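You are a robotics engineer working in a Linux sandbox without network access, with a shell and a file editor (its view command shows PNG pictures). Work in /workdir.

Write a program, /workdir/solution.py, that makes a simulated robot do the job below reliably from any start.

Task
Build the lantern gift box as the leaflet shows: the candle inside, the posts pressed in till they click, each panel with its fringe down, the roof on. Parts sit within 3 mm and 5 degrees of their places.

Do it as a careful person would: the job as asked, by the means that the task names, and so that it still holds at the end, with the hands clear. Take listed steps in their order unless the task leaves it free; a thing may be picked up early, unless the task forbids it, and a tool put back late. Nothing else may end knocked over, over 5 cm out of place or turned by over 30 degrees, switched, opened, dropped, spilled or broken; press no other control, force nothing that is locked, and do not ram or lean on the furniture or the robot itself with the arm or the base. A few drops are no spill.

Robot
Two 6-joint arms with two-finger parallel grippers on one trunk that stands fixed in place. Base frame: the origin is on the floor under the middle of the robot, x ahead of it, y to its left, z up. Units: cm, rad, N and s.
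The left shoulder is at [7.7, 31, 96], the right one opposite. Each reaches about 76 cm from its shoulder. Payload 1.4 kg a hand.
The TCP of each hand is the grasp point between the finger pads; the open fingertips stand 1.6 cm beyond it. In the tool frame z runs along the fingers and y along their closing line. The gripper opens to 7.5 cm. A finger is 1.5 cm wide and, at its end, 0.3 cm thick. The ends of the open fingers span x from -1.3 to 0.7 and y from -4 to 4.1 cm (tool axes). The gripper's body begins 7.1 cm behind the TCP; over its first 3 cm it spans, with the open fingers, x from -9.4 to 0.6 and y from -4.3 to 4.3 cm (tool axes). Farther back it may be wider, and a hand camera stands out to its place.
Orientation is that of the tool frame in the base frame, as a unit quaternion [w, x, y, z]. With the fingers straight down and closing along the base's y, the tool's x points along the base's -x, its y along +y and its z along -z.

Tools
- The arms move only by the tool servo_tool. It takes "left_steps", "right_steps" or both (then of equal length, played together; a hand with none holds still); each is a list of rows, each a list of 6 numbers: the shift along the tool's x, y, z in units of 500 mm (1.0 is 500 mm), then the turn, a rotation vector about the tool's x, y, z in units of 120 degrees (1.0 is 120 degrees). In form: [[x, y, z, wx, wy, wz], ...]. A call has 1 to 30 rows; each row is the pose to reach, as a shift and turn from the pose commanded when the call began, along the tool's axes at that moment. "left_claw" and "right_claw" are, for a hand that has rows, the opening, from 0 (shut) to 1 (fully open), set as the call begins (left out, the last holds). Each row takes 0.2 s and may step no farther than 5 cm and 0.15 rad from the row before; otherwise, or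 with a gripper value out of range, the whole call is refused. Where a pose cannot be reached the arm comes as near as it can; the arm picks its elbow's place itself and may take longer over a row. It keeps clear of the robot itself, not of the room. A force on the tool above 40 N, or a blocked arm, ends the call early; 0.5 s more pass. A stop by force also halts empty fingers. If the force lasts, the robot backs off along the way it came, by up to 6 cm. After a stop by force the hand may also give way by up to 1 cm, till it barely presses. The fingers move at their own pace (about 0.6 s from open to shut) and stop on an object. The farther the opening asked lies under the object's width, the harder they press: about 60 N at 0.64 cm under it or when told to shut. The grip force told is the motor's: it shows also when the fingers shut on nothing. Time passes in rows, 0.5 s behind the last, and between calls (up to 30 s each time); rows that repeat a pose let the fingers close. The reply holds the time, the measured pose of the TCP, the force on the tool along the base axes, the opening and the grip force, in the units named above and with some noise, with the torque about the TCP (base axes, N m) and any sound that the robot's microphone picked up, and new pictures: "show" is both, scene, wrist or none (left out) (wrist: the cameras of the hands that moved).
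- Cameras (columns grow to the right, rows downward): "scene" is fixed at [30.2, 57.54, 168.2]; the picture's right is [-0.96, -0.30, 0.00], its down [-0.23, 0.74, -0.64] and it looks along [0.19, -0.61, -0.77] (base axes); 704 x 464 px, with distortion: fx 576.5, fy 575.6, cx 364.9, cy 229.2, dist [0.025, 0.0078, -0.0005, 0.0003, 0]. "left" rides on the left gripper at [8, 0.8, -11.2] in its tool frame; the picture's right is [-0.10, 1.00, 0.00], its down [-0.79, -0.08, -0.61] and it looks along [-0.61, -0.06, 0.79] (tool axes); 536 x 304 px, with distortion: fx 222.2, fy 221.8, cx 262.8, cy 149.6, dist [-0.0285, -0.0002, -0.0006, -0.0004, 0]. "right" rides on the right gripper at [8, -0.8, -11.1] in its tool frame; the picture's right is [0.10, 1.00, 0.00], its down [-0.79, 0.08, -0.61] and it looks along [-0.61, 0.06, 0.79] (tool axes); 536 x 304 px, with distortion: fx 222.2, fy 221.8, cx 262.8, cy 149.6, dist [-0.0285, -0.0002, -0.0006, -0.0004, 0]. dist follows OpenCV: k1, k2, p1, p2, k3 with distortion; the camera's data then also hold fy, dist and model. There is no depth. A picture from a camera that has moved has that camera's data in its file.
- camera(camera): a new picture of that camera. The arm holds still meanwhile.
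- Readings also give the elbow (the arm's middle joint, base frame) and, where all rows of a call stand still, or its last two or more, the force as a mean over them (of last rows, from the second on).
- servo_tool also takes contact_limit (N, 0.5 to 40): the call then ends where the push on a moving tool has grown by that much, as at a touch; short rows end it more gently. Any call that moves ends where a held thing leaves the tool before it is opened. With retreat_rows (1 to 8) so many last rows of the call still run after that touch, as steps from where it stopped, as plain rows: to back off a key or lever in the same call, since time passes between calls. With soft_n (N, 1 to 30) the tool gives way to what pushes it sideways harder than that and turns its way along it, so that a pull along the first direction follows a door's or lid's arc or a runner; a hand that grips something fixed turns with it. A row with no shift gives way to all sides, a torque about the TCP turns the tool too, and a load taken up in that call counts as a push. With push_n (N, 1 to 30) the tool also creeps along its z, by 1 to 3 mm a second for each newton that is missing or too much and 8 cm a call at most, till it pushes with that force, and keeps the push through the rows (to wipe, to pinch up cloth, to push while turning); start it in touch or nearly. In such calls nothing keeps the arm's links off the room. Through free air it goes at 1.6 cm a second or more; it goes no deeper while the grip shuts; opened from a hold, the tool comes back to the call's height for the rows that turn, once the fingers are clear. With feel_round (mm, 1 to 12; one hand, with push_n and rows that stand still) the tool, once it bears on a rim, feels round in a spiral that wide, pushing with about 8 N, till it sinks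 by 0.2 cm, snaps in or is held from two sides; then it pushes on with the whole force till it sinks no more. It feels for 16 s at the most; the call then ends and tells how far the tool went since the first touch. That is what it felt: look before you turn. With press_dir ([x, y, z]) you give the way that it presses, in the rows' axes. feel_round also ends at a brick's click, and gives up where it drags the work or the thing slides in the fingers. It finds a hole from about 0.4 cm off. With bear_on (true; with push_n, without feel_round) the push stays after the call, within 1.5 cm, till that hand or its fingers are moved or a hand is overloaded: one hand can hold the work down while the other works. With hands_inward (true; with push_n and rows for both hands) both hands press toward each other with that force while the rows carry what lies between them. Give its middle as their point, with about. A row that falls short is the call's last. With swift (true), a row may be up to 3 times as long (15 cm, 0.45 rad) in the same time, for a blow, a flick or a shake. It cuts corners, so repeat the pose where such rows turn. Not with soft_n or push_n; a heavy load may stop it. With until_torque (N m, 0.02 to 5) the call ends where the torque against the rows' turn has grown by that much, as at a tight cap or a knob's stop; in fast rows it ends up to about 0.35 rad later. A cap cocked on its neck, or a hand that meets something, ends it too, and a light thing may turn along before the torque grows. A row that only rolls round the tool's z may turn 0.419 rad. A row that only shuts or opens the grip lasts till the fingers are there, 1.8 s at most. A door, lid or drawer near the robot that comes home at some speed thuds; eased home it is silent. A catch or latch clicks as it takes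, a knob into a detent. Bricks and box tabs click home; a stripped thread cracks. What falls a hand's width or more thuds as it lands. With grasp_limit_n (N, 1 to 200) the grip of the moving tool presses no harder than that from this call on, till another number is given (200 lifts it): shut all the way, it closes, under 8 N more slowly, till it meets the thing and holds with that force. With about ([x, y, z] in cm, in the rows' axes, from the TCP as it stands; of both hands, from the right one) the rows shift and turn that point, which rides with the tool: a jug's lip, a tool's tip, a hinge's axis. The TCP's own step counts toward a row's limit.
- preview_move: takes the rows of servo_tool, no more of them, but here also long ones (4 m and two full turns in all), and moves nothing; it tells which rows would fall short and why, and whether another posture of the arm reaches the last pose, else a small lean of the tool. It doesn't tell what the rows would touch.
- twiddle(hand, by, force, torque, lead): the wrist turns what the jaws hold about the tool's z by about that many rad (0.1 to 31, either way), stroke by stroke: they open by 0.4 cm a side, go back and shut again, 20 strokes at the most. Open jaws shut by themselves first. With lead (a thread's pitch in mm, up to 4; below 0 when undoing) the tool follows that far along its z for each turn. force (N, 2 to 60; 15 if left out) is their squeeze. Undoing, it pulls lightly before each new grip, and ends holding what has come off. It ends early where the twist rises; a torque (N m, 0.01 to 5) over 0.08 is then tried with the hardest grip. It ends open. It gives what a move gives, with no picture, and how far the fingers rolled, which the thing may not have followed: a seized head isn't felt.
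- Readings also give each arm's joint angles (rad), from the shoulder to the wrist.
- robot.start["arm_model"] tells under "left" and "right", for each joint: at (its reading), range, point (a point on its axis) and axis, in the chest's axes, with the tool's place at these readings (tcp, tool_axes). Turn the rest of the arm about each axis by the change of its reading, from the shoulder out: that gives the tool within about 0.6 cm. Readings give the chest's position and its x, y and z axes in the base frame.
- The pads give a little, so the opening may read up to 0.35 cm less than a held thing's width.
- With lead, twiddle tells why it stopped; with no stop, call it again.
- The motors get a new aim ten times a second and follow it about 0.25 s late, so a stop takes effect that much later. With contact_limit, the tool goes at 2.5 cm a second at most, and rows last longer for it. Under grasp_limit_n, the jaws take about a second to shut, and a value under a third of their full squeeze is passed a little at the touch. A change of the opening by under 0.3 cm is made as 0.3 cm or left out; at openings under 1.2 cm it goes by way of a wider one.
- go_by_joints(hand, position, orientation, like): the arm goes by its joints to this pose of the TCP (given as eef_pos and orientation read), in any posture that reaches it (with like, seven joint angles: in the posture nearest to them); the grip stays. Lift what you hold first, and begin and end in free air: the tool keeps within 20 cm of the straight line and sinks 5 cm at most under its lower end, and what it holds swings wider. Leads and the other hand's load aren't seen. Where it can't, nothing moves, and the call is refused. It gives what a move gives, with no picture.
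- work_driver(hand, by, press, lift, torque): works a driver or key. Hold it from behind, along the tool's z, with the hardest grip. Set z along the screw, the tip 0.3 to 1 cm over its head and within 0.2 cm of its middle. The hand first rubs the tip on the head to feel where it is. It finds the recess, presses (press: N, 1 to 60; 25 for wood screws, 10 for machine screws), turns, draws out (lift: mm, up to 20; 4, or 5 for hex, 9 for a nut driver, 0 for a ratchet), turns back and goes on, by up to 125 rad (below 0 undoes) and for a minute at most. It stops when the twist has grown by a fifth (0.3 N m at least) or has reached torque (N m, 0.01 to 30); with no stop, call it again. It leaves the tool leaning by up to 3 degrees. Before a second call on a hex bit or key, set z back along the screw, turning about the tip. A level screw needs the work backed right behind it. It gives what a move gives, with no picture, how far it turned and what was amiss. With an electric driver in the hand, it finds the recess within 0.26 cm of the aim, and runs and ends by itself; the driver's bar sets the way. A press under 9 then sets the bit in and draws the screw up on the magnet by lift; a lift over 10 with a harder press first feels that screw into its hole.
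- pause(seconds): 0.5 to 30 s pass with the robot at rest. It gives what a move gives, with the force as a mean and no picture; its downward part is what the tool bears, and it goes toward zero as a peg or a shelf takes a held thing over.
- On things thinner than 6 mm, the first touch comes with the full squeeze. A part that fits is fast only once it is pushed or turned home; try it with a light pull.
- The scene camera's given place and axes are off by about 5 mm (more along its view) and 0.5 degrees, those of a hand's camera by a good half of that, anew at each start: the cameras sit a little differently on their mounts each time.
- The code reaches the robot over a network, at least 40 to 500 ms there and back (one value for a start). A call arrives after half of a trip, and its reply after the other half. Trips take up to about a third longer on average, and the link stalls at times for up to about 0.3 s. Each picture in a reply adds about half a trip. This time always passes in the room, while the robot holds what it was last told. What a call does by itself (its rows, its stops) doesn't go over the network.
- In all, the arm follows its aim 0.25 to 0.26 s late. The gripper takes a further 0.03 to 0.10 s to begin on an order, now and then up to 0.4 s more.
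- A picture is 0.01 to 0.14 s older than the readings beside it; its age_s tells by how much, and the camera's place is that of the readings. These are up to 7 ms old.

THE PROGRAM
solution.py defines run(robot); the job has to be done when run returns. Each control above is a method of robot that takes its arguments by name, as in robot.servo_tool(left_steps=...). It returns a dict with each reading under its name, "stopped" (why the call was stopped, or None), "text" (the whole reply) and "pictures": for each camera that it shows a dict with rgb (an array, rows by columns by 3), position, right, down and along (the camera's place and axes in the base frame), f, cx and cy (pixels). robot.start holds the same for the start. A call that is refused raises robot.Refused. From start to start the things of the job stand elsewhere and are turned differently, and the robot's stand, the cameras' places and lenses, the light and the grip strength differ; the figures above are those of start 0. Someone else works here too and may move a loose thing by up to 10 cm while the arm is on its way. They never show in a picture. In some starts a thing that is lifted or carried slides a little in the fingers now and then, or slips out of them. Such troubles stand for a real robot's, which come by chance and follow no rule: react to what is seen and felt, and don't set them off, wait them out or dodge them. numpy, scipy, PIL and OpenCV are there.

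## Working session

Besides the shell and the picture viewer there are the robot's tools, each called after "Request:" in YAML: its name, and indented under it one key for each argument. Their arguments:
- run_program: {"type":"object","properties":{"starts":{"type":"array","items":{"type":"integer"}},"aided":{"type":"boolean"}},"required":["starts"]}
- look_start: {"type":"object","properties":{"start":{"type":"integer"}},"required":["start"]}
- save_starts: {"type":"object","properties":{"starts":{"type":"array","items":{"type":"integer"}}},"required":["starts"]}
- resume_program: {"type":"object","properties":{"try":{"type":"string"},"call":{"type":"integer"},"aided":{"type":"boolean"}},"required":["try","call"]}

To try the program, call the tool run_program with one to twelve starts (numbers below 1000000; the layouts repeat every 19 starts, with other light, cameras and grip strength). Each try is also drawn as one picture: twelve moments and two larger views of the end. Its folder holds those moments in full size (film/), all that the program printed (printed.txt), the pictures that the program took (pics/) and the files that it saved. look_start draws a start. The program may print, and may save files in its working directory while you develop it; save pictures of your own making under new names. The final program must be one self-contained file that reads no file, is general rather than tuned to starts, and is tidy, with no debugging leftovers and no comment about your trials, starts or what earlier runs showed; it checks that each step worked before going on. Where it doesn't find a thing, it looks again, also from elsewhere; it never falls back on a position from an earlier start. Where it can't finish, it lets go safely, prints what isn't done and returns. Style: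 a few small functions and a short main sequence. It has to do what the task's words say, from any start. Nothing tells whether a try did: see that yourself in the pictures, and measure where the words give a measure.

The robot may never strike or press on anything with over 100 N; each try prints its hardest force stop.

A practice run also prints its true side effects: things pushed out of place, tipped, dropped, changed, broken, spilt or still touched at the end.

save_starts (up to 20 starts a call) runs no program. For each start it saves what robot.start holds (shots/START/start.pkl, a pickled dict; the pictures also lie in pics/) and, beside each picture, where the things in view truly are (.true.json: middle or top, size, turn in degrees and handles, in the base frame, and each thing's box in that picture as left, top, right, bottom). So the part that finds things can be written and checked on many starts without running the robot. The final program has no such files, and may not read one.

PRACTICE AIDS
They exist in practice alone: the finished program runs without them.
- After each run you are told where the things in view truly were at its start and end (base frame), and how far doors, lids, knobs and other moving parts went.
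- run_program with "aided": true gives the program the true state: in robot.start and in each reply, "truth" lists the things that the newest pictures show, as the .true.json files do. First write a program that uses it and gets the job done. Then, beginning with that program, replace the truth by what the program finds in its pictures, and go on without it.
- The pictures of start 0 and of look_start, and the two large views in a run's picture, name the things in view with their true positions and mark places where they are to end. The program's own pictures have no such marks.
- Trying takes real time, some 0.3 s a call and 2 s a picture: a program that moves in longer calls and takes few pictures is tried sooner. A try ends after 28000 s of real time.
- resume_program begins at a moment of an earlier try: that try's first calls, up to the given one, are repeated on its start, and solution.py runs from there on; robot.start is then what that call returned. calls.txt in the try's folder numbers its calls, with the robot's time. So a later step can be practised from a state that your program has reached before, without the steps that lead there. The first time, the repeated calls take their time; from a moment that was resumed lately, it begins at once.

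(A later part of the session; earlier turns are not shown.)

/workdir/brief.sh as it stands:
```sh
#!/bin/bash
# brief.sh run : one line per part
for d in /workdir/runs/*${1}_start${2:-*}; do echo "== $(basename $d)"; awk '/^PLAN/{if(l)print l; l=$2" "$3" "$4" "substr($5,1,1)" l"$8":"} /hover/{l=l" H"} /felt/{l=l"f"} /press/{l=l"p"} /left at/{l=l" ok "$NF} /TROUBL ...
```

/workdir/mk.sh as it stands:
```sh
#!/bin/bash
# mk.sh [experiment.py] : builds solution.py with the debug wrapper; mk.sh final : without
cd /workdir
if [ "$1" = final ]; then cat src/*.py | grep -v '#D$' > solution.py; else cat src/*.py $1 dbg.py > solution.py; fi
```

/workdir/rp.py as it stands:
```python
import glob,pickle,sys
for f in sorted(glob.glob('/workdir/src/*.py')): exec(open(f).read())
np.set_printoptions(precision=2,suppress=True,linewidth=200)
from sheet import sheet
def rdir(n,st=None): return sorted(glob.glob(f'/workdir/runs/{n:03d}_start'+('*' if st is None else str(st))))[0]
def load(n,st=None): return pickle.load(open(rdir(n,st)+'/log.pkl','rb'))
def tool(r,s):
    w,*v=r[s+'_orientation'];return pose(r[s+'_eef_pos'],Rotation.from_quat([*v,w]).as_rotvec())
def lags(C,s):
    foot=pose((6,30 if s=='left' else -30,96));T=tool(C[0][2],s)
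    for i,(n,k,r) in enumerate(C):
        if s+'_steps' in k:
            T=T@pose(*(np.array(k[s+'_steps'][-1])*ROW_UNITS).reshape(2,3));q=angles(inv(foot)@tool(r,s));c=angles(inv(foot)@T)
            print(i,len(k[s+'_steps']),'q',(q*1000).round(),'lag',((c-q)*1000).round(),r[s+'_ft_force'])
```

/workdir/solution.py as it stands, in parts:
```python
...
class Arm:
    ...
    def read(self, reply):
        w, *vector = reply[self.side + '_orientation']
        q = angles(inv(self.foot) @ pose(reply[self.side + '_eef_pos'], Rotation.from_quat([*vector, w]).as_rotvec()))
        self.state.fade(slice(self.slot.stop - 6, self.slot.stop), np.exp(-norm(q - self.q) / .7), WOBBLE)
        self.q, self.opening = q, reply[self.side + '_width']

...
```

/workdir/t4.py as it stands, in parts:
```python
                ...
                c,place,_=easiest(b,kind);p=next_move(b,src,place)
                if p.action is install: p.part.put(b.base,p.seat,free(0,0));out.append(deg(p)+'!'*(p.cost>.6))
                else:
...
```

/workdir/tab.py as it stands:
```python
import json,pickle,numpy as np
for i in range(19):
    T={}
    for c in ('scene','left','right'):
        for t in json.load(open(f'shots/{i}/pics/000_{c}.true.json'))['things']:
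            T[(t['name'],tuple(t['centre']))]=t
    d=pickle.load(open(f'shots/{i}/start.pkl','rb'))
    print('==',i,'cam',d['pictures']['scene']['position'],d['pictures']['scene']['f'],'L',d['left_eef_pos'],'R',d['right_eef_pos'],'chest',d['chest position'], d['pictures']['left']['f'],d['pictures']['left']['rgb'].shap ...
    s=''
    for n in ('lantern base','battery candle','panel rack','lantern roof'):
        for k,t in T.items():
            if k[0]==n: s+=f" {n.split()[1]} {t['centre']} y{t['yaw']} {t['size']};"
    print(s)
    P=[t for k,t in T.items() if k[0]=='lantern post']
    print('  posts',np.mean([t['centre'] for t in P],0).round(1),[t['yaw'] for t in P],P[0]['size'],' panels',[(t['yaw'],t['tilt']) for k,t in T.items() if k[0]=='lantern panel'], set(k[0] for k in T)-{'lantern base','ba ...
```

```bash
cd /workdir; sed -i "s/'!'\*(p.cost>.6)/'!'*int(p.cost>.6)/" t4.py; (python3 -u t4.py $(seq 0 9) > /tmp/a.txt 2>&1 &) ; python3 -u t4.py $(seq 10 18) > /tmp/b.txt 2>&1; sleep 5; cat /tmp/a.txt /tmp/b.txt
```

```text
 0 | C[36  0]r10 0.53 | C[36 24]l45 l10 | r15 r15 r15 r20 | l15 l15 l10 l20 | r15 17s
 1 | C[36 -1]l10 0.49 | l10 | r15 r15 r15 r15 | D[-4  1]l10 l20 l20 l15 D[ 2 -1]l10 l10 | r10 15s
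 2 | C[34 -3]r10 0.65 | l10 | r15 r15 r15 r15 | D[-7 -1]l15 l20 l20 l30 D[5 1]l10 l25 | r15 49s
 3 | C[36  0]l10 0.49 | l10 | r15 r15 r20 r20 | D[-9  3]l10 l10 l10 l20 D[ 8 -3]l10 l15 | r20 14s
 4 | C[34  0]l15 0.30 | l10 | r15 r15 r15 r25 | l15 l10 l10 l15 | r10 14s
 5 | C[33 30]l25 0.48 | C[36  4]l35 l10 | l15 l15 l15 l15 | l10 l10 l10 l10 | C[ 33 -19]r10 l30 42s
 6 | C[36  0]l10 0.28 | l10 | r15 r15 r15 r15 | l10 l15 l15 l10 | r10 13s
 7 | C[34  1]r10 0.54 | l20 | D[-2 10]l25 l15 l15 l25 D[ 1 -8]l15 l20 | l10 l10 l10 l10 | r10 18s
 8 | C[36  0]l10 0.28 | l10 | r15 r15 r20 r25 | l15 l10 l10 l15 | r10 11s
 9 | C[36  0]l50 0.33 | r20 | r15 r15 r15 r20 | l15 l15 l10 l10 | r20 10s
10 | C[33  0]l10 0.33 | l10 | r15 r15 r20 r25 | l10 l10 l15 l15 | r25 11s
11 | C[36  0]l15 0.27 | l10 | r15 r15 r20 r25 | l15 l10 l10 l15 | r20 11s
12 | C[36 -1]r10 0.34 | C[36 24]l35 l10 | r15 r20 r20 r30 | l10 l10 l20 l20 | C[ 36 -24]r45 r10 20s
13 | C[33  4]r10 0.97 | l20 | D[-14   0]r50 D[-3 -2]r20 r15 r20 r25 D[15  2]r45 r40! | l10 l10 l10 l10 | r10 96s
14 | C[36  0]l10 0.47 | C[36 24]l45 l10 | r20 r15 r30 r25 | l15 l15 l10 l30 | r10 16s
15 | C[36  0]l10 0.42 | l10 | r20 r20 r35 r35 | l10 l15 l15 l10 | r10 11s
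16 | C[36  0]r10 0.45 | l10 | r15 r15 r15 r15 | D[-10   2]l10 l10 l10 l15 D[ 8 -2]l10 l15 | r10 14s
17 | C[36  0]l20 0.44 | l10 | r15 r15 r15 r15 | D[-7 -3]l10 l15 l15 l25 D[5 2]l10 l10 | r10 13s
18 | C[34  0]r55 0.49 | r10 | r15 r15 r15 r15 | l10 l10 l20 l30 | r30 10s
```

```bash
cd /workdir; ./brief.sh 018 32; ./brief.sh 018 70; ./brief.sh 017 32 2>/dev/null; ls runs | tr '\n' ' '; (timeout 560 python3 -u t4.py 100 101 102 105 108 110 116 > /tmp/a.txt 2>&1 &) ; timeout 560 python3 -u t4.py 122 123 128 131 135 137 138 139 > /tmp/b.txt 2>&1; sleep 5; cat /tmp/a.txt /tmp/b.txt
```

```text
== *018_start32

== 018_start70
16 t47 base l l10:|36 t91 candle l l20: H ok 0.75|SHIFT stand [-14  -6   0]|77 t192 post r l20: Hf ok 0.97|100 t244 post r l25: Hf ok 0.97|124 t299 post r l30: Hppp ok 0.99|160 t378 post r l40: Hfpp ok 0.98|186 t441 panel l l10: H ok 0.93|210 t501 panel l l10: H ok 0.94|235 t558 panel l l20: H H ok 1.00|269 t635 panel l l20: H ok 1.00|295 t695 roof r l10: H ok 0.92|calls 324 clock None cpu 44.76|
== *017_start32

002_start0 003_start0 004_start0 004_start10 004_start3 005_start0 006_start4 007_start0 008_start10 008_start3 009_start10 010_start0 010_start10 010_start4 011_start10 012_start10 013_start10 014_start11 014_start6 014_start7 014_start8 015_start19 015_start22 015_start28 015_start32 016_start20 016_start31 016_start38 016_start47 017_start0 018_start59 018_start62 018_start64 018_start66 018_start69 018_start70 018_start72 018_start75 019_start79 019_start80 019_start82 019_start84 019_start86 019_start87 019_start90 019_start92 019_start93 019_start94 019_start95 019_start96 100 ba63,18 st62,-18 ra45,14 ro57,-43 ca58,43 > | C[36 -6]l25 0.51 | l20 | r25 r25 r40 r40 | D[-6 -3]l10 r20 l30 l10 D[4 2]l10 l15 | r20 10s
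101 ba45,-4 st62,-5 ra53,30 ro35,-34 ca37,9 > | C[36 -6]r10 0.83 | l10 | D[-8 -6]r40 D[-1 -4]r20 r15 r20 r30 D[8 8]r35 r35 | D[-4  0]l10 l15 l35! l30 D[2 0]l10 l10 | r10 117s
102 ba41,3 st58,2 ra54,22 ro48,-44 ca37,-9 > | C[36  6]l10 0.51 | r10 | D[-11  -8]r35 l25 r15 r20 D[10  7]r30 r30 | D[-4 -1]l10 l10 l10 l20 D[2 1]l10 l10 | r15 29s
105 ba42,8 st56,-7 ra60,31 ro45,-23 ca54,13 > | C[33  4]l10 0.49 | l15 | r20 r30 r35 r40 | D[-9  3]l10 l10 l10 l20 D[ 8 -3]l10 l10 | r10 18s
108 ba66,7 st45,2 ra46,21 ro63,-39 ca43,43 > | C[ 36 -13]l40 0.84 | l20 | r15 r20 r20 l15 | D[-14   2]l10 l30 r35 D[-7  1]l10 r35 D[19 -3]l10 l30 | r35 63s
110 ba66,17 st52,1 ra48,26 ro43,-31 ca61,-6 > | C[33  0]l40 0.31 | C[ 34 -15]r40 r10 | D[-3  2]r25 l15 l25 l25 D[ 2 -1]l15 l15 | l15 l10 l10 l10 | r10 22s
116 ba39,6 st53,-5 ra47,31 ro61,-42 ca63,-10 > | C[36  0]l10 0.61 | C[ 36 -24]r55 r10 | D[-1 -7]r20 r15 r20 r25 D[1 5]r15 r15 | l10 l10 l15 l15 | r25 76s
122 ba52,11 st38,-13 ra56,32 ro65,-30 ca34,8 > | C[33 19]l10 0.46 | l10 | l15 r35 r30 r15 | D[-7 -1]l10 l10 l10 l15 D[5 1]l10 l10 | r35 34s
123 ba67,9 st56,-22 ra50,22 ro40,-25 ca41,1 > | C[33 12]l45 0.48 | l10 | r35 r20 r15 r30 | l10 l10 l10 l15 | r20 14s
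128 ba66,16 st61,-0 ra48,23 ro38,-20 ca67,-12 > | C[33 36]l40 0.61 | C[36 -1]r45 l10 | D[-8  6]l40 l15 l25 l30 D[ 7 -5]l35 l35 | l10 l10 l10 l15 | l35 103s
131 ba45,3 st60,-6 ra49,24 ro55,-40 ca56,9 > | C[33  4]l10 0.52 | l25 | D[-6 -4]r35 r15 r25 r25 D[4 3]r30 r30 | l10 l10 l10 l15 | r15 37s
135 ba64,21 st40,2 ra44,20 ro36,-32 ca64,41 > | C[33 34]l25 0.48 | C[33 19]l35 l15 | l15 l15 l15 l15 | l10 l10 l10 l10 | C[ 33 -19]r10 l30 27s
137 ba41,8 st63,-4 ra41,30 ro43,-36 ca63,47 > | C[36  0]l10 0.65 | l35 | D[-11  -8]l50 r15 r15 r25 D[10  7]r40 r40 | l10 l10 l15 l15 | r10 84s
138 ba46,-1 st60,-20 ra48,23 ro47,-30 ca62,42 > | C[36  0]r10 0.51 | l30 | r30 r20 r40 r40 | l10 l10 l15 l15 | r10 8s
139 ba36,14 st58,2 ra54,22 ro44,-23 ca48,47 > | C[33 13]r10 0.56 | l10 | D[-6  4]l35 l15 l25 l30 D[ 4 -3]l30 l30 | D[-4  0]l10 l10 l10 l15 D[2 0]l10 l10 | r25 69sawk: fatal: cannot open file `/workdir/runs/*018_start32/out.txt' for reading: No such file or directory
```

```bash
cd /workdir; ls runs/018_start70 | grep -v '^o[0-9]'; ./brief.sh 019 | cut -c1-700 | head -30; python3 tab.py | sed -n '1,20p' | cut -c1-200
```

```text
calls.txt
film
film.png
log.pkl
out.txt
pics
printed.txt
solution.py
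== 019_start79
16 t41 base l l10:|36 t80 candle l l10: H ok 0.85|62 t125 post r l15: Hf ok 0.97|88 t182 post r l15: Hf ok 0.90|114 t232 post r l15: Hf ok 0.99|134 t274 post r l15: Hf ok 1.00|SHIFT rack [-9.47  3.2   0.  ]|176 t358 panel l l10: H ok 0.85|197 t395 panel l l15: H ok 0.90|225 t447 panel l l20: H H ok 0.90|SHIFT rack [ 6.23 -2.21 -0.  ]|267 t522 panel l l10: H ok 0.97|289 t557 roof r l15: H ok 0.85|calls 319 clock None cpu 51.68|
== 019_start80
16 t39 base l l15:|36 t79 candle l l10: H ok 0.82|61 t125 post r l15: Hf ok 0.94|84 t174 post r l20: Hf ok 0.99|105 t214 post r l15: Hf ok 0.99|131 t266 post r l25: Hp ok 1.00|157 t309 panel l l10: H ok 0.91|180 t361 panel l l10: H H ok 0.82|207 t407 panel l l15: H ok 0.97|230 t448 panel l l15: H H H ok 0.77|266 t510 roof r l10: H ok 0.91|calls 300 clock None cpu 57.48|
== 019_start82
16 t43 base l l10:|36 t88 candle l l10: H ok 0.81|61 t139 post r l15: Hp ok 0.94|87 t195 post r l15: Hppp ok 0.97|112 t244 post r l15: Hpp ok 0.91|136 t288 post r l15: Hf ok 1.00|161 t337 panel l l10: H ok 0.88|185 t396 panel l l10: H ok 0.97|209 t443 panel l l15: H ok 0.97|231 t487 panel l l15: H ok 0.82|255 t535 roof r l10: H ok 0.84|calls 285 clock None cpu 53.15|
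== 019_start84
16 t44 base l l10:|36 t86 candle l l10: H ok 0.95|60 t134 post r l15: Hf ok 0.95|84 t188 post r l20: Hpp ok 0.98|111 t241 post r l15: Hf ok 0.99|132 t287 post r l20: Hpp ok 0.99|154 t328 panel l l10: H ok 0.97|183 t394 panel l l20: H ok 0.94|208 t444 panel l l15: H ok 0.89|230 t487 panel l l10: H ok 0.94|254 t535 roof r l10: H ok 0.96|calls 285 clock None cpu 43.87|
== 019_start86
16 t40 base l l10:|36 t82 candle l l10: H ok 0.86|61 t129 post r l15: Hf ok 0.99|88 t192 post r l15: Hf ok 0.99|110 t239 post r l20: Hpp ok 0.99|136 t285 post r l25: Hpp ok 1.00|160 t327 panel l l10: H ok 0.97|183 t377 panel l l10: H ok 0.97|207 t425 panel l l15: H ok 0.94|230 t470 panel l l15: H ok 1.00|252 t513 roof r l25:|TROUBLE the roof has moved|260 t535 roof r l30: H ok 0.82|calls 292 clock None cpu 46.71|
== 019_start87
16 t43 base l l10:|36 t86 candle l l10: H ok 0.94|57 t127 post r l15: Hf ok 0.97|85 t198 post r l15: Hf ok 0.98|107 t240 post r l20: Hpp ok 0.96|132 t286 post r l25: Hp ok 1.00|153 t323 panel l l10: H H ok 1.00|186 t395 panel l l10: H ok 1.00|210 t441 panel l l20: H ok 0.97|233 t487 panel l l15: H H H ok 0.81|274 t563 roof r l15:|   ! 289 stopped in row 5 (right hand): the held thing left the tool; the commanded pose is now the measured one {'stopped in row |TROUBLE the roof slipped out|294 t0 roof r l20: H ok 0.92|calls 331 clock None cpu 55.59|
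== 019_start90
16 t46 base l l10:|36 t90 candle l l50:|53 t129 candle l l10: H H ok 0.85|81 t182 post r l15: Hf ok 0.98|108 t250 post r l15: Hf ok 0.98|132 t305 post r l30: Hf ok 1.00|154 t351 post r l25: Hf ok 0.98|177 t406 panel l l10: H ok 0.97|200 t462 panel l l10: H ok 0.97|225 t516 panel l l15: H ok 0.97|250 t570 panel l l30: H H ok 0.85|281 t637 roof r l10: H ok 0.93|calls 310 clock None cpu 51.10|
== 019_start92
16 t41 base r l10:|34 t72 candle l l10: H ok 0.84|59 t127 post r l15: Hpp ok 0.99|87 t185 post r l15: Hf ok 0.97|109 t230 post r l15: Hf Hf Hpp ok 0.99|154 t338 post r l20: Hf Hf ok 0.98|SHIFT rack [-7.77  1.92  0.  ]|203 t451 panel l l10: H ok 0.86|SHIFT rack [-1.94  0.48 -0.  ]|242 t520 panel l l20: H ok 0.93|272 t578 panel l l15: H ok 0.97|SHIFT rack [ 5.09 -1.29 -0.  ]|320 t664 panel l l10: H ok 0.94|344 t707 roof r l10: H ok 0.82|calls 373 clock None cpu 58.84|
== 019_start93
16 t40 base l l15:|36 t83 candle l l10: H ok 0.83|57 t121 post r l15: Hpp ok 0.99|83 t173 post r l15: Hf ok 0.99|107 t221 post r l15: Hppp ok 0.97|132 t264 post r l15: Hf ok 0.98|SHIFT rack [-3.74 -1.42  0.  ]|169 t344 panel l l10: H H ok 0.84|SHIFT rack [-3.75 -1.4   0.  ]|212 t421 panel l l15: H ok 0.89|236 t463 panel l l25: H ok 0.83|SHIFT rack [ 3.07  1.23 -0.  ]|277 t537 panel l l15: H ok 0.59|300 t576 roof r l10: H ok 0.87|calls 329 clock None cpu 58.52|
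== 019_start94
16 t44 base r l50:|35 t83 candle r l10: H ok 0.87|61 t133 post r l15: Hf ok 0.98|85 t185 post r l15: Hf ok 0.97|107 t233 post r l15: Hf ok 0.97|127 t275 post r l15: Hppp ok 0.98|153 t325 panel l l10: H ok 0.95|176 t379 panel l l15: H ok 0.91|198 t424 panel l l20: H ok 0.72|219 t466 panel l l30: H ok 0.94|239 t506 roof r l25: H ok 0.86|calls 272 clock None cpu 51.72|
== 019_start95
16 t45 base l l10:|36 t90 candle l l45:|55 t133 candle l l10:|TROUBLE the candle is not between the fingers|65 t152 candle l l10:|TROUBLE the candle is not between the fingers|75 t171 candle l l10:|TROUBLE the candle is not between the fingers|calls 88 clock None cpu 22.59|
== 019_start96
16 t40 base l l10:|36 t79 candle l l10: H ok 0.86|57 t114 post r l15: Hf ok 0.97|83 t175 post r l15: Hf ok 0.97|107 t223 post r l15: Hf ok 0.99|131 t267 post r l15: Hpp ok 1.00|SHIFT rack [-5.59  2.18  0.  ]|173 t341 panel l l10: H ok 0.91|194 t376 panel l l10: H ok 0.97|217 t419 panel l l25: H H ok 0.88|SHIFT rack [ 2.29 -0.99 -0.  ]|256 t485 panel l l25: H H ok 0.66|284 t532 roof r l10: H ok 0.87|calls 316 clock None cpu 51.92|
== 0 cam [ 30.2   57.54 168.2 ] 576.5 L [27.34, 44.82, 96.12] R [24.9, -47.88, 100.25] chest [0.01, -0.01, 96.0] 222.2 (304, 536, 3)
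 base [44.3, 1.0, 75.2] y-176.0 [13.6, 13.6, 2.4]; candle [67.0, 26.8, 76.8] y-160.0 [4.1, 4.1, 5.6]; rack [50.8, 20.8, 75.2] y-121.0 [10.0, 13.9, 2.4]; roof [55.3, -38.9, 77.5] y16.0 [14.0, 14.0, 7.1
  posts [ 50.3 -16.1  80.5] [-98.0, -98.0, -98.0, -98.0] [1.8, 1.8, 11.4]  panels [(-121.0, 0), (-121.0, 0), (-121.0, 0), (-121.0, 0)] {'yellow gift soap'}
== 1 cam [  2.43  59.28 200.33] 571.8 L [27.36, 44.78, 96.15] R [24.87, -47.74, 96.21] chest [0.01, -0.01, 96.01] 222.2 (304, 536, 3)
 base [47.3, 4.0, 75.2] y-139.0 [13.6, 13.6, 2.4]; candle [33.2, 13.7, 76.8] y5.0 [4.1, 4.1, 5.6]; rack [54.2, 23.6, 75.2] y-111.0 [10.0, 13.9, 2.4]; roof [48.3, -41.7, 77.5] y-37.0 [14.0, 14.0, 7.1];
  posts [ 49.7 -19.5  80.5] [-113.0, -113.0, -113.0, -113.0] [1.8, 1.8, 11.4]  panels [(-111.0, 0), (-111.0, 0), (-111.0, 0), (-111.0, 0)] {'post stand', 'yellow gift soap', 'red gift tray right inner
== 2 cam [ 23.14  46.37 168.2 ] 621.4 L [29.33, 41.39, 96.14] R [33.03, -21.71, 96.29] chest [0.01, 0.02, 96.01] 222.2 (304, 536, 3)
 base [52.3, -7.2, 75.2] y-86.0 [13.6, 13.6, 2.4]; candle [43.7, 11.1, 76.8] y-104.0 [4.1, 4.1, 5.6]; roof [55.7, -43.5, 77.5] y-15.0 [14.0, 14.0, 7.1];
  posts [ 42.2 -25.7  80.5] [-73.0, -73.0, -73.0, -73.0] [1.8, 1.8, 11.4]  panels [(-79.0, 0), (-79.0, 0), (-79.0, 0), (-79.0, 0)] {'red gift tray right inner wall', 'red gift tray right front ear', '
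== 3 cam [ 30.64  -8.09 187.64] 407.5 L [26.55, 45.52, 96.28] R [25.45, -46.95, 98.13] chest [-0.01, -0.0, 95.99] 222.2 (304, 536, 3)
 base [48.5, 5.6, 75.2] y-27.0 [13.6, 13.6, 2.4]; candle [46.8, 43.7, 76.8] y23.0 [4.1, 4.1, 5.6]; rack [59.7, 24.9, 75.2] y-109.0 [10.0, 13.9, 2.4]; roof [57.0, -40.3, 77.5] y70.0 [14.0, 14.0, 7.1];
  posts [ 52.2 -18.2  80.5] [-76.0, -76.0, -76.0, -76.0] [1.8, 1.8, 11.4]  panels [(-109.0, 0), (-109.0, 0), (-109.0, 0), (-109.0, 0)] {'post stand', 'yellow gift soap'}
== 4 cam [ 30.34 -53.42 168.74] 505.6 L [25.88, 46.73, 96.21] R [26.42, -45.95, 96.16] chest [-0.0, 0.02, 95.99] 222.2 (304, 536, 3)
 base [53.3, 7.0, 75.2] y-91.0 [13.6, 13.6, 2.4]; candle [45.0, 33.2, 76.8] y-163.0 [4.1, 4.1, 5.6]; rack [41.0, 22.9, 75.2] y-80.0 [10.0, 13.9, 2.4]; roof [54.3, -31.2, 77.5] y-178.0 [14.0, 14.0, 7.1
  posts [50.2 -9.5 80.5] [-115.0, -115.0, -115.0, -115.0] [1.8, 1.8, 11.4]  panels [(-80.0, 0), (-80.0, 0), (-80.0, 0), (-80.0, 0)] {'yellow gift soap'}
== 5 cam [ 30.54   5.27 181.71] 478.4 L [17.68, 53.39, 96.31] R [27.26, 1.24, 96.22] chest [0.01, 0.01, 95.99] 222.2 (304, 536, 3)
 base [62.2, 24.2, 75.2] y-20.0 [13.6, 13.6, 2.4]; candle [61.4, 47.9, 76.8] y-128.0 [4.1, 4.1, 5.6]; rack [43.7, 41.9, 75.2] y-108.0 [10.0, 13.9, 2.4]; roof [48.1, -13.7, 77.5] y-105.0 [14.0, 14.0, 7
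  posts [37.6 15.6 80.5] [-93.0, -93.0, -93.0, -93.0] [1.8, 1.8, 11.4]  panels [(-108.0, 0), (-108.0, 0), (-108.0, 0), (-108.0, 0)] {'post stand'}
== 6 cam [ 23.23  15.59 179.09] 338.5 L [26.6, 45.66, 96.23] R [29.65, -15.2, 102.19] chest [0.0, -0.01, 96.01] 222.2 (304, 536, 3)
 base [45.1, 3.5, 75.2] y140.0 [13.6, 13.6, 2.4]; candle [48.6, 32.2, 76.8] y41.0 [4.1, 4.1, 5.6]; rack [47.5, 20.2, 75.2] y-87.0 [10.0, 13.9, 2.4]; roof [43.9, -30.1, 77.5] y76.0 [14.0, 14.0, 7.1];
```

```bash
cd /workdir; cat > brief.sh <<'EOF'
#!/bin/bash
# brief.sh run : one line per part
for d in /workdir/runs/*${1}_start${2:-*}; do echo "== $(basename $d)"; awk '/^PLAN/{if(l)print l; l=$2" "$4" "substr($5,1,1)$8($9=="install"?"":" "$9)":"} /hover/{l=l" H"} /felt/{l=l"f"} /press/{l=l"p"} /left at/{l=l" "$NF} /TROUBLE|Error|^calls|held thing|passed its/{if(l)print l; l=""; print substr($0,1,110)} END{print l}' $d/out.txt | paste -sd'|' ; done
EOF
./mk.sh; python3 -c "import ast;ast.parse(open('solution.py').read())"; cp -r src src_020
```

```text
(no output)
```

Request:
run_program:
  starts: [95,97,100,102,108,109,107,113]
  aided: true

```text
start 95: the program crashed; ended at 0 s after 0 calls; force stops 0; side effects: none; picture: runs/020_start95/film.png
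truly, at the start (base frame, cm): lantern base middle [44.3, 1.0, 75.2], turned -176.0 degrees; battery candle middle [67.0, 26.8, 76.8], turned -160.0 degrees; lantern panel middle [46.0, 23.7, 79.6], turned -121.0 degrees; lantern panel middle [49.2, 21.8, 79.6], turned -121.0 degrees; lantern panel middle [52.3, 19.8, 79.6], turned -121.0 degrees; lantern panel middle [55.5, 17.9, 79.6], turned -121.0 degrees; lantern roof middle [55.3, -38.9, 77.5], turned 16.0 degrees; lantern post middle [48.0, -12.9, 80.5], turned -98.0 degrees; lantern post middle [53.5, -13.7, 80.5], turned -98.0 degrees; lantern post middle [47.2, -18.5, 80.5], turned -98.0 degrees; lantern post middle [52.7, -19.3, 80.5], turned -98.0 degrees; panel rack middle [50.8, 20.8, 75.2], turned -121.0 degrees; yellow gift soap middle [49.0, 71.5, 75.6], turned 0.0 degrees
truly, at the end (base frame, cm): lantern base middle [44.3, 1.0, 75.2], turned -176.0 degrees; battery candle middle [67.0, 26.8, 76.8], turned -160.0 degrees; lantern panel middle [46.0, 23.7, 79.6], turned -121.0 degrees; lantern panel middle [49.2, 21.8, 79.6], turned -121.0 degrees; lantern panel middle [52.3, 19.8, 79.6], turned -121.0 degrees; lantern panel middle [55.5, 17.9, 79.6], turned -121.0 degrees; lantern roof middle [55.3, -38.9, 77.5], turned 16.0 degrees; lantern post middle [48.0, -12.9, 80.5], turned -98.0 degrees; lantern post middle [53.5, -13.7, 80.5], turned -98.0 degrees; lantern post middle [47.2, -18.5, 80.5], turned -98.0 degrees; lantern post middle [52.7, -19.3, 80.5], turned -98.0 degrees; panel rack middle [50.8, 20.8, 75.2], turned -121.0 degrees; yellow gift soap middle [49.0, 71.5, 75.6], turned 0.0 degrees
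Traceback (most recent call last):
  File "solution.py", line 1258, in run
    try: _run(Spy(robot))
         ~~~~^^^^^^^^^^^^
  File "solution.py", line 1175, in run
    build(bench)
    ~~~~~^^^^^^^
  File "solution.py", line 1162, in build
    bench.rest()
    ~~~~~~~~~~^^
  File "solution.py", line 790, in rest
    self.travel(arm, arm.foot @ outward @ pose((27, 0, 4)) @ pointing(0, .35))
    ~~~~~~~~~~~^^^^^^^^^^^^^^^^^^^^^^^^^^^^^^^^^^^^^^^^^^^^^^^^^^^^^^^^^^^^^^^
  File "solution.py", line 775, in travel
    gap = min(min(self.room(at), at[:, 2].min() - TABLE + 1) for at in sweep)
  File "solution.py", line 775, in <genexpr>
    gap = min(min(self.room(at), at[:, 2].min() - TABLE + 1) for at in sweep)
                  ~~~~~~~~~^^^^
  File "solution.py", line 759, in room
    return min(distance(at[norm(at, axis=1) < 16], solids) for at, solids in local)
ValueError: min() iterable argument is empty

start 97: the program crashed; ended at 0 s after 0 calls; force stops 0; side effects: none; picture: runs/020_start97/film.png
truly, at the start (base frame, cm): lantern base middle [52.3, -7.2, 75.2], turned -86.0 degrees; battery candle middle [43.7, 11.1, 76.8], turned -104.0 degrees; lantern panel middle [52.1, 11.5, 79.6], turned -79.0 degrees; lantern panel middle [55.7, 12.2, 79.6], turned -79.0 degrees; lantern panel middle [59.3, 12.9, 79.6], turned -79.0 degrees; lantern panel middle [63.0, 13.6, 79.6], turned -79.0 degrees; lantern roof middle [55.7, -43.5, 77.5], turned -15.0 degrees; lantern post middle [38.8, -23.8, 80.5], turned -73.0 degrees; lantern post middle [44.1, -22.2, 80.5], turned -73.0 degrees; lantern post middle [40.4, -29.2, 80.5], turned -73.0 degrees; lantern post middle [45.7, -27.6, 80.5], turned -73.0 degrees; post stand middle [42.2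, -25.7, 75.1], turned -73.0 degrees; yellow gift soap middle [39.0, 61.5, 75.6], turned 0.0 degrees; red gift tray right inner wall middle [37.0, 71.7, 74.1], turned to 0.0 degrees (shut 90.0, open 0.0); red gift tray right wall top middle [37.0, 74.5, 74.1], turned to 0.0 degrees (shut 90.0, open 0.0); red gift tray right front ear middle [27.4, 77.0, 74.1], turned to 0.0 degrees (shut 90.0, open 0.0)
truly, at the end (base frame, cm): lantern base middle [52.3, -7.2, 75.2], turned -86.0 degrees; battery candle middle [43.7, 11.1, 76.8], turned -104.0 degrees; lantern panel middle [52.1, 11.5, 79.6], turned -79.0 degrees; lantern panel middle [55.7, 12.2, 79.6], turned -79.0 degrees; lantern panel middle [59.3, 12.9, 79.6], turned -79.0 degrees; lantern panel middle [63.0, 13.6, 79.6], turned -79.0 degrees; lantern roof middle [55.7, -43.5, 77.5], turned -15.0 degrees; lantern post middle [38.8, -23.8, 80.5], turned -73.0 degrees; lantern post middle [44.1, -22.2, 80.5], turned -73.0 degrees; lantern post middle [40.4, -29.2, 80.5], turned -73.0 degrees; lantern post middle [45.7, -27.6, 80.5], turned -73.0 degrees; post stand middle [42.2, -25.7, 75.1], turned -73.0 degrees; yellow gift soap middle [39.0, 61.5, 75.6], turned 0.0 degrees; red gift tray right inner wall middle [37.0, 71.7, 74.1], turned to 0.0 degrees (shut 90.0, open 0.0); red gift tray right wall top middle [37.0, 74.5, 74.1], turned to 0.0 degrees (shut 90.0, open 0.0); red gift tray right front ear middle [27.4, 77.0, 74.1], turned to 0.0 degrees (shut 90.0, open 0.0)
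truly, parts that move: red gift tray right inner wall turns from 90 (shut) to 0 (open) degrees: 0 at the start, 0 to 0 on the way, 0 at the end; red gift tray right wall top turns from 90 (shut) to 0 (open) degrees: 0 at the start, 0 to 0 on the way, 0 at the end; red gift tray right front ear turns from 90 (shut) to 0 (open) degrees: 0 at the start, 0 to 0 on the way, 0 at the end
Traceback (most recent call last):
  File "solution.py", line 1258, in run
    try: _run(Spy(robot))
         ~~~~^^^^^^^^^^^^
  File "solution.py", line 1175, in run
    build(bench)
    ~~~~~^^^^^^^
  File "solution.py", line 1162, in build
    bench.rest()
    ~~~~~~~~~~^^
  File "solution.py", line 790, in rest
    self.travel(arm, arm.foot @ outward @ pose((27, 0, 4)) @ pointing(0, .35))
    ~~~~~~~~~~~^^^^^^^^^^^^^^^^^^^^^^^^^^^^^^^^^^^^^^^^^^^^^^^^^^^^^^^^^^^^^^^
  File "solution.py", line 775, in travel
    gap = min(min(self.room(at), at[:, 2].min() - TABLE + 1) for at in sweep)
  File "solution.py", line 775, in <genexpr>
    gap = min(min(self.room(at), at[:, 2].min() - TABLE + 1) for at in sweep)
                  ~~~~~~~~~^^^^
  File "solution.py", line 759, in room
    return min(distance(at[norm(at, axis=1) < 16], solids) for at, solids in local)
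ValueError: min() iterable argument is empty

start 100: the program crashed; ended at 0 s after 0 calls; force stops 0; side effects: none; picture: runs/020_start100/film.png
truly, at the start (base frame, cm): lantern base middle [62.2, 24.2, 75.2], turned -20.0 degrees; battery candle middle [61.4, 47.9, 76.8], turned -128.0 degrees; lantern panel middle [38.4, 43.7, 79.6], turned -108.0 degrees; lantern panel middle [41.9, 42.5, 79.6], turned -108.0 degrees; lantern panel middle [45.4, 41.4, 79.6], turned -108.0 degrees; lantern panel middle [49.0, 40.2, 79.6], turned -108.0 degrees; lantern roof middle [48.1, -13.7, 77.5], turned -105.0 degrees; lantern post middle [34.9, 18.5, 80.5], turned -93.0 degrees; lantern post middle [40.5, 18.2, 80.5], turned -93.0 degrees; lantern post middle [34.7, 12.9, 80.5], turned -93.0 degrees; lantern post middle [40.3, 12.7, 80.5], turned -93.0 degrees; post stand middle [37.6, 15.6, 75.1], turned -93.0 degrees; panel rack middle [43.7, 41.9, 75.2], turned -108.0 degrees
truly, at the end (base frame, cm): lantern base middle [62.2, 24.2, 75.2], turned -20.0 degrees; battery candle middle [61.4, 47.9, 76.8], turned -128.0 degrees; lantern panel middle [38.4, 43.7, 79.6], turned -108.0 degrees; lantern panel middle [41.9, 42.5, 79.6], turned -108.0 degrees; lantern panel middle [45.4, 41.4, 79.6], turned -108.0 degrees; lantern panel middle [49.0, 40.2, 79.6], turned -108.0 degrees; lantern roof middle [48.1, -13.7, 77.5], turned -105.0 degrees; lantern post middle [34.9, 18.5, 80.5], turned -93.0 degrees; lantern post middle [40.5, 18.2, 80.5], turned -93.0 degrees; lantern post middle [34.7, 12.9, 80.5], turned -93.0 degrees; lantern post middle [40.3, 12.7, 80.5], turned -93.0 degrees; post stand middle [37.6, 15.6, 75.1], turned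 -93.0 degrees; panel rack middle [43.7, 41.9, 75.2], turned -108.0 degrees
Traceback (most recent call last):
  File "solution.py", line 1258, in run
    try: _run(Spy(robot))
         ~~~~^^^^^^^^^^^^
  File "solution.py", line 1175, in run
    build(bench)
    ~~~~~^^^^^^^
  File "solution.py", line 1162, in build
    bench.rest()
    ~~~~~~~~~~^^
  File "solution.py", line 790, in rest
    self.travel(arm, arm.foot @ outward @ pose((27, 0, 4)) @ pointing(0, .35))
    ~~~~~~~~~~~^^^^^^^^^^^^^^^^^^^^^^^^^^^^^^^^^^^^^^^^^^^^^^^^^^^^^^^^^^^^^^^
  File "solution.py", line 775, in travel
    gap = min(min(self.room(at), at[:, 2].min() - TABLE + 1) for at in sweep)
  File "solution.py", line 775, in <genexpr>
    gap = min(min(self.room(at), at[:, 2].min() - TABLE + 1) for at in sweep)
                  ~~~~~~~~~^^^^
  File "solution.py", line 759, in room
    return min(distance(at[norm(at, axis=1) < 16], solids) for at, solids in local)
ValueError: min() iterable argument is empty

start 102: the program crashed; ended at 0 s after 0 calls; force stops 0; side effects: none; picture: runs/020_start102/film.png
truly, at the start (base frame, cm): lantern base middle [36.3, 10.5, 75.2], turned 78.0 degrees; battery candle middle [56.8, 19.4, 76.8], turned 104.0 degrees; lantern panel middle [38.2, 25.4, 79.6], turned -82.0 degrees; lantern panel middle [41.9, 25.9, 79.6], turned -82.0 degrees; lantern panel middle [45.6, 26.4, 79.6], turned -82.0 degrees; lantern panel middle [49.2, 27.0, 79.6], turned -82.0 degrees; lantern roof middle [46.0, -20.6, 77.5], turned 124.0 degrees; lantern post middle [48.9, 1.5, 80.5], turned -70.0 degrees; lantern post middle [54.1, 3.4, 80.5], turned -70.0 degrees; lantern post middle [50.8, -3.7, 80.5], turned -70.0 degrees; lantern post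 middle [56.0, -1.9, 80.5], turned -70.0 degrees; panel rack middle [43.7, 26.2, 75.2], turned -82.0 degrees; post stand middle [52.5, -0.2, 75.1], turned -70.0 degrees
truly, at the end (base frame, cm): lantern base middle [36.3, 10.5, 75.2], turned 78.0 degrees; battery candle middle [56.8, 19.4, 76.8], turned 104.0 degrees; lantern panel middle [38.2, 25.4, 79.6], turned -82.0 degrees; lantern panel middle [41.9, 25.9, 79.6], turned -82.0 degrees; lantern panel middle [45.6, 26.4, 79.6], turned -82.0 degrees; lantern panel middle [49.2, 27.0, 79.6], turned -82.0 degrees; lantern roof middle [46.0, -20.6, 77.5], turned 124.0 degrees; lantern post middle [48.9, 1.5, 80.5], turned -70.0 degrees; lantern post middle [54.1, 3.4, 80.5], turned -70.0 degrees; lantern post middle [50.8, -3.7, 80.5], turned -70.0 degrees; lantern post middle [56.0, -1.9, 80.5], turned -70.0 degrees; panel rack middle [43.7, 26.2, 75.2], turned -82.0 degrees; post stand middle [52.5, -0.2, 75.1], turned -70.0 degrees
Traceback (most recent call last):
  File "solution.py", line 1258, in run
    try: _run(Spy(robot))
         ~~~~^^^^^^^^^^^^
  File "solution.py", line 1175, in run
    build(bench)
    ~~~~~^^^^^^^
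  File "solution.py", line 1162, in build
    bench.rest()
    ~~~~~~~~~~^^
  File "solution.py", line 790, in rest
    self.travel(arm, arm.foot @ outward @ pose((27, 0, 4)) @ pointing(0, .35))
    ~~~~~~~~~~~^^^^^^^^^^^^^^^^^^^^^^^^^^^^^^^^^^^^^^^^^^^^^^^^^^^^^^^^^^^^^^^
  File "solution.py", line 775, in travel
    gap = min(min(self.room(at), at[:, 2].min() - TABLE + 1) for at in sweep)
  File "solution.py", line 775, in <genexpr>
    gap = min(min(self.room(at), at[:, 2].min() - TABLE + 1) for at in sweep)
                  ~~~~~~~~~^^^^
  File "solution.py", line 759, in room
    return min(distance(at[norm(at, axis=1) < 16], solids) for at, solids in local)
ValueError: min() iterable argument is empty

start 108: the program crashed; ended at 0 s after 0 calls; force stops 0; side effects: none; picture: runs/020_start108/film.png
truly, at the start (base frame, cm): lantern base middle [41.6, 4.3, 75.2], turned 178.0 degrees; battery candle middle [58.7, 30.3, 76.8], turned 28.0 degrees; lantern panel middle [40.5, 27.2, 79.6], turned -118.0 degrees; lantern panel middle [43.7, 25.5, 79.6], turned -118.0 degrees; lantern panel middle [47.0, 23.8, 79.6], turned -118.0 degrees; lantern panel middle [50.3, 22.0, 79.6], turned -118.0 degrees; lantern roof middle [41.9, -30.4, 77.5], turned 146.0 degrees; lantern post middle [63.5, 0.3, 80.5], turned -94.0 degrees; lantern post middle [69.1, -0.1, 80.5], turned -94.0 degrees; lantern post middle [63.1, -5.3, 80.5], turned -94.0 degrees; lantern post middle [68.7, -5.7, 80.5], turned -94.0 degrees; panel rack middle [45.4, 24.6, 75.2], turned -118.0 degrees; yellow gift soap middle [44.0, 76.5, 75.6], turned 0.0 degrees
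truly, at the end (base frame, cm): lantern base middle [41.6, 4.3, 75.2], turned 178.0 degrees; battery candle middle [58.7, 30.3, 76.8], turned 28.0 degrees; lantern panel middle [40.5, 27.2, 79.6], turned -118.0 degrees; lantern panel middle [43.7, 25.5, 79.6], turned -118.0 degrees; lantern panel middle [47.0, 23.8, 79.6], turned -118.0 degrees; lantern panel middle [50.3, 22.0, 79.6], turned -118.0 degrees; lantern roof middle [41.9, -30.4, 77.5], turned 146.0 degrees; lantern post middle [63.5, 0.3, 80.5], turned -94.0 degrees; lantern post middle [69.1, -0.1, 80.5], turned -94.0 degrees; lantern post middle [63.1, -5.3, 80.5], turned -94.0 degrees; lantern post middle [68.7, -5.7, 80.5], turned -94.0 degrees; panel rack middle [45.4, 24.6, 75.2], turned -118.0 degrees; yellow gift soap middle [44.0, 76.5, 75.6], turned 0.0 degrees
Traceback (most recent call last):
  File "solution.py", line 1258, in run
    try: _run(Spy(robot))
         ~~~~^^^^^^^^^^^^
  File "solution.py", line 1175, in run
    build(bench)
    ~~~~~^^^^^^^
  File "solution.py", line 1162, in build
    bench.rest()
    ~~~~~~~~~~^^
  File "solution.py", line 790, in rest
    self.travel(arm, arm.foot @ outward @ pose((27, 0, 4)) @ pointing(0, .35))
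    ~~~~~~~~~~~^^^^^^^^^^^^^^^^^^^^^^^^^^^^^^^^^^^^^^^^^^^^^^^^^^^^^^^^^^^^^^^
  File "solution.py", line 775, in travel
    gap = min(min(self.room(at), at[:, 2].min() - TABLE + 1) for at in sweep)
  File "solution.py", line 775, in <genexpr>
    gap = min(min(self.room(at), at[:, 2].min() - TABLE + 1) for at in sweep)
                  ~~~~~~~~~^^^^
  File "solution.py", line 759, in room
    return min(distance(at[norm(at, axis=1) < 16], solids) for at, solids in local)
ValueError: min() iterable argument is empty

start 109: the program crashed; ended at 0 s after 0 calls; force stops 0; side effects: none; picture: runs/020_start109/film.png
truly, at the start (base frame, cm): lantern base middle [52.0, 9.1, 75.2], turned -173.0 degrees; battery candle middle [68.2, 34.4, 76.8], turned -138.0 degrees; lantern panel middle [47.4, 31.7, 79.6], turned -118.0 degrees; lantern panel middle [50.6, 29.9, 79.6], turned -118.0 degrees; lantern panel middle [53.9, 28.2, 79.6], turned -118.0 degrees; lantern panel middle [57.2, 26.4, 79.6], turned -118.0 degrees; lantern roof middle [52.6, -26.3, 77.5], turned -46.0 degrees; lantern post middle [50.3, -6.6, 80.5], turned -80.0 degrees; lantern post middle [55.8, -5.7, 80.5], turned -80.0 degrees; lantern post middle [51.2, -12.2, 80.5], turned -80.0 degrees; lantern post middle [56.7, -11.2, 80.5], turned -80.0 degrees; panel rack middle [52.3, 29.1, 75.2], turned -118.0 degrees; yellow gift soap middle [44.0, 76.5, 75.6], turned 0.0 degrees
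truly, at the end (base frame, cm): lantern base middle [52.0, 9.1, 75.2], turned -173.0 degrees; battery candle middle [68.2, 34.4, 76.8], turned -138.0 degrees; lantern panel middle [47.4, 31.7, 79.6], turned -118.0 degrees; lantern panel middle [50.6, 29.9, 79.6], turned -118.0 degrees; lantern panel middle [53.9, 28.2, 79.6], turned -118.0 degrees; lantern panel middle [57.2, 26.4, 79.6], turned -118.0 degrees; lantern roof middle [52.6, -26.3, 77.5], turned -46.0 degrees; lantern post middle [50.3, -6.6, 80.5], turned -80.0 degrees; lantern post middle [55.8, -5.7, 80.5], turned -80.0 degrees; lantern post middle [51.2, -12.2, 80.5], turned -80.0 degrees; lantern post middle [56.7, -11.2, 80.5], turned -80.0 degrees; panel rack middle [52.3, 29.1, 75.2], turned -118.0 degrees; yellow gift soap middle [44.0, 76.5, 75.6], turned 0.0 degrees
Traceback (most recent call last):
  File "solution.py", line 1258, in run
    try: _run(Spy(robot))
         ~~~~^^^^^^^^^^^^
  File "solution.py", line 1175, in run
    build(bench)
    ~~~~~^^^^^^^
  File "solution.py", line 1162, in build
    bench.rest()
    ~~~~~~~~~~^^
  File "solution.py", line 790, in rest
    self.travel(arm, arm.foot @ outward @ pose((27, 0, 4)) @ pointing(0, .35))
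    ~~~~~~~~~~~^^^^^^^^^^^^^^^^^^^^^^^^^^^^^^^^^^^^^^^^^^^^^^^^^^^^^^^^^^^^^^^
  File "solution.py", line 775, in travel
    gap = min(min(self.room(at), at[:, 2].min() - TABLE + 1) for at in sweep)
  File "solution.py", line 775, in <genexpr>
    gap = min(min(self.room(at), at[:, 2].min() - TABLE + 1) for at in sweep)
                  ~~~~~~~~~^^^^
  File "solution.py", line 759, in room
    return min(distance(at[norm(at, axis=1) < 16], solids) for at, solids in local)
ValueError: min() iterable argument is empty

start 107: the program crashed; ended at 0 s after 0 calls; force stops 0; side effects: none; picture: runs/020_start107/film.png
truly, at the start (base frame, cm): lantern base middle [46.7, -5.0, 75.2], turned -5.0 degrees; battery candle middle [61.0, 18.4, 76.8], turned 91.0 degrees; lantern panel middle [40.5, 14.5, 79.6], turned -77.0 degrees; lantern panel middle [44.1, 15.3, 79.6], turned -77.0 degrees; lantern panel middle [47.7, 16.1, 79.6], turned -77.0 degrees; lantern panel middle [51.3, 17.0, 79.6], turned -77.0 degrees; lantern roof middle [65.5, -4.8, 77.5], turned 5.0 degrees; lantern post middle [54.2, -18.2, 80.5], turned -117.0 degrees; lantern post middle [59.1, -20.7, 80.5], turned -117.0 degrees; lantern post middle [51.6, -23.1, 80.5], turned -117.0 degrees; lantern post middle [56.6, -25.7, 80.5], turned -117.0 degrees; yellow gift soap middle [44.0, 66.5, 75.6], turned 0.0 degrees; panel rack middle [45.9, 15.7, 75.2], turned -77.0 degrees; red gift tray right inner wall middle [42.0, 76.7, 74.1], turned to 0.0 degrees (shut 90.0, open 0.0)
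truly, at the end (base frame, cm): lantern base middle [46.7, -5.0, 75.2], turned -5.0 degrees; battery candle middle [61.0, 18.4, 76.8], turned 91.0 degrees; lantern panel middle [40.5, 14.5, 79.6], turned -77.0 degrees; lantern panel middle [44.1, 15.3, 79.6], turned -77.0 degrees; lantern panel middle [47.7, 16.1, 79.6], turned -77.0 degrees; lantern panel middle [51.3, 17.0, 79.6], turned -77.0 degrees; lantern roof middle [65.5, -4.8, 77.5], turned 5.0 degrees; lantern post middle [54.2, -18.2, 80.5], turned -117.0 degrees; lantern post middle [59.1, -20.7, 80.5], turned -117.0 degrees; lantern post middle [51.6, -23.1, 80.5], turned -117.0 degrees; lantern post middle [56.6, -25.7, 80.5], turned -117.0 degrees; yellow gift soap middle [44.0, 66.5, 75.6], turned 0.0 degrees; panel rack middle [45.9, 15.7, 75.2], turned -77.0 degrees; red gift tray right inner wall middle [42.0, 76.7, 74.1], turned to 0.0 degrees (shut 90.0, open 0.0)
truly, parts that move: red gift tray right inner wall turns from 90 (shut) to 0 (open) degrees: 0 at the start, 0 to 0 on the way, 0 at the end
Traceback (most recent call last):
  File "solution.py", line 1258, in run
    try: _run(Spy(robot))
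         ~~~~^^^^^^^^^^^^
  File "solution.py", line 1175, in run
    build(bench)
    ~~~~~^^^^^^^
  File "solution.py", line 1162, in build
    bench.rest()
    ~~~~~~~~~~^^
  File "solution.py", line 790, in rest
    self.travel(arm, arm.foot @ outward @ pose((27, 0, 4)) @ pointing(0, .35))
    ~~~~~~~~~~~^^^^^^^^^^^^^^^^^^^^^^^^^^^^^^^^^^^^^^^^^^^^^^^^^^^^^^^^^^^^^^^
  File "solution.py", line 775, in travel
    gap = min(min(self.room(at), at[:, 2].min() - TABLE + 1) for at in sweep)
  File "solution.py", line 775, in <genexpr>
    gap = min(min(self.room(at), at[:, 2].min() - TABLE + 1) for at in sweep)
                  ~~~~~~~~~^^^^
  File "solution.py", line 759, in room
    return min(distance(at[norm(at, axis=1) < 16], solids) for at, solids in local)
ValueError: min() iterable argument is empty

start 113: the program crashed; ended at 0 s after 0 calls; force stops 0; side effects: none; picture: runs/020_start113/film.png
truly, at the start (base frame, cm): lantern base middle [68.0, -7.3, 75.2], turned -85.0 degrees; battery candle middle [51.5, -11.9, 76.8], turned 79.0 degrees; lantern panel middle [45.8, 10.9, 79.6], turned -74.0 degrees; lantern panel middle [49.4, 11.9, 79.6], turned -74.0 degrees; lantern panel middle [52.9, 12.9, 79.6], turned -74.0 degrees; lantern panel middle [56.5, 13.8, 79.6], turned -74.0 degrees; lantern roof middle [60.1, -44.7, 77.5], turned -171.0 degrees; lantern post middle [45.5, -23.4, 80.5], turned -59.0 degrees; lantern post middle [50.3, -20.5, 80.5], turned -59.0 degrees; lantern post middle [48.3, -28.2, 80.5], turned -59.0 degrees; lantern post middle [53.2, -25.4, 80.5], turned -59.0 degrees; post stand middle [49.3, -24.4, 75.1], turned -59.0 degrees; yellow gift soap middle [49.0, 61.5, 75.6], turned 0.0 degrees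; red gift tray right inner wall middle [47.0, 71.7, 74.1], turned to 0.0 degrees (shut 90.0, open 0.0); red gift tray right front ear middle [37.4, 77.0, 74.1], turned to 0.0 degrees (shut 90.0, open 0.0); panel rack middle [51.1, 12.4, 75.2], turned -74.0 degrees
truly, at the end (base frame, cm): lantern base middle [68.0, -7.3, 75.2], turned -85.0 degrees; battery candle middle [51.5, -11.9, 76.8], turned 79.0 degrees; lantern panel middle [45.8, 10.9, 79.6], turned -74.0 degrees; lantern panel middle [49.4, 11.9, 79.6], turned -74.0 degrees; lantern panel middle [52.9, 12.9, 79.6], turned -74.0 degrees; lantern panel middle [56.5, 13.8, 79.6], turned -74.0 degrees; lantern roof middle [60.1, -44.7, 77.5], turned -171.0 degrees; lantern post middle [45.5, -23.4, 80.5], turned -59.0 degrees; lantern post middle [50.3, -20.5, 80.5], turned -59.0 degrees; lantern post middle [48.3, -28.2, 80.5], turned -59.0 degrees; lantern post middle [53.2, -25.4, 80.5], turned -59.0 degrees; post stand middle [49.3, -24.4, 75.1], turned -59.0 degrees; yellow gift soap middle [49.0, 61.5, 75.6], turned 0.0 degrees; red gift tray right inner wall middle [47.0, 71.7, 74.1], turned to 0.0 degrees (shut 90.0, open 0.0); red gift tray right front ear middle [37.4, 77.0, 74.1], turned to 0.0 degrees (shut 90.0, open 0.0); panel rack middle [51.1, 12.4, 75.2], turned -74.0 degrees
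truly, parts that move: red gift tray right inner wall turns from 90 (shut) to 0 (open) degrees: 0 at the start, 0 to 0 on the way, 0 at the end; red gift tray right front ear turns from 90 (shut) to 0 (open) degrees: 0 at the start, 0 to 0 on the way, 0 at the end
Traceback (most recent call last):
  File "solution.py", line 1258, in run
    try: _run(Spy(robot))
         ~~~~^^^^^^^^^^^^
  File "solution.py", line 1175, in run
    build(bench)
    ~~~~~^^^^^^^
  File "solution.py", line 1162, in build
    bench.rest()
    ~~~~~~~~~~^^
  File "solution.py", line 790, in rest
    self.travel(arm, arm.foot @ outward @ pose((27, 0, 4)) @ pointing(0, .35))
    ~~~~~~~~~~~^^^^^^^^^^^^^^^^^^^^^^^^^^^^^^^^^^^^^^^^^^^^^^^^^^^^^^^^^^^^^^^
  File "solution.py", line 775, in travel
    gap = min(min(self.room(at), at[:, 2].min() - TABLE + 1) for at in sweep)
  File "solution.py", line 775, in <genexpr>
    gap = min(min(self.room(at), at[:, 2].min() - TABLE + 1) for at in sweep)
                  ~~~~~~~~~^^^^
  File "solution.py", line 759, in room
    return min(distance(at[norm(at, axis=1) < 16], solids) for at, solids in local)
ValueError: min() iterable argument is empty
```

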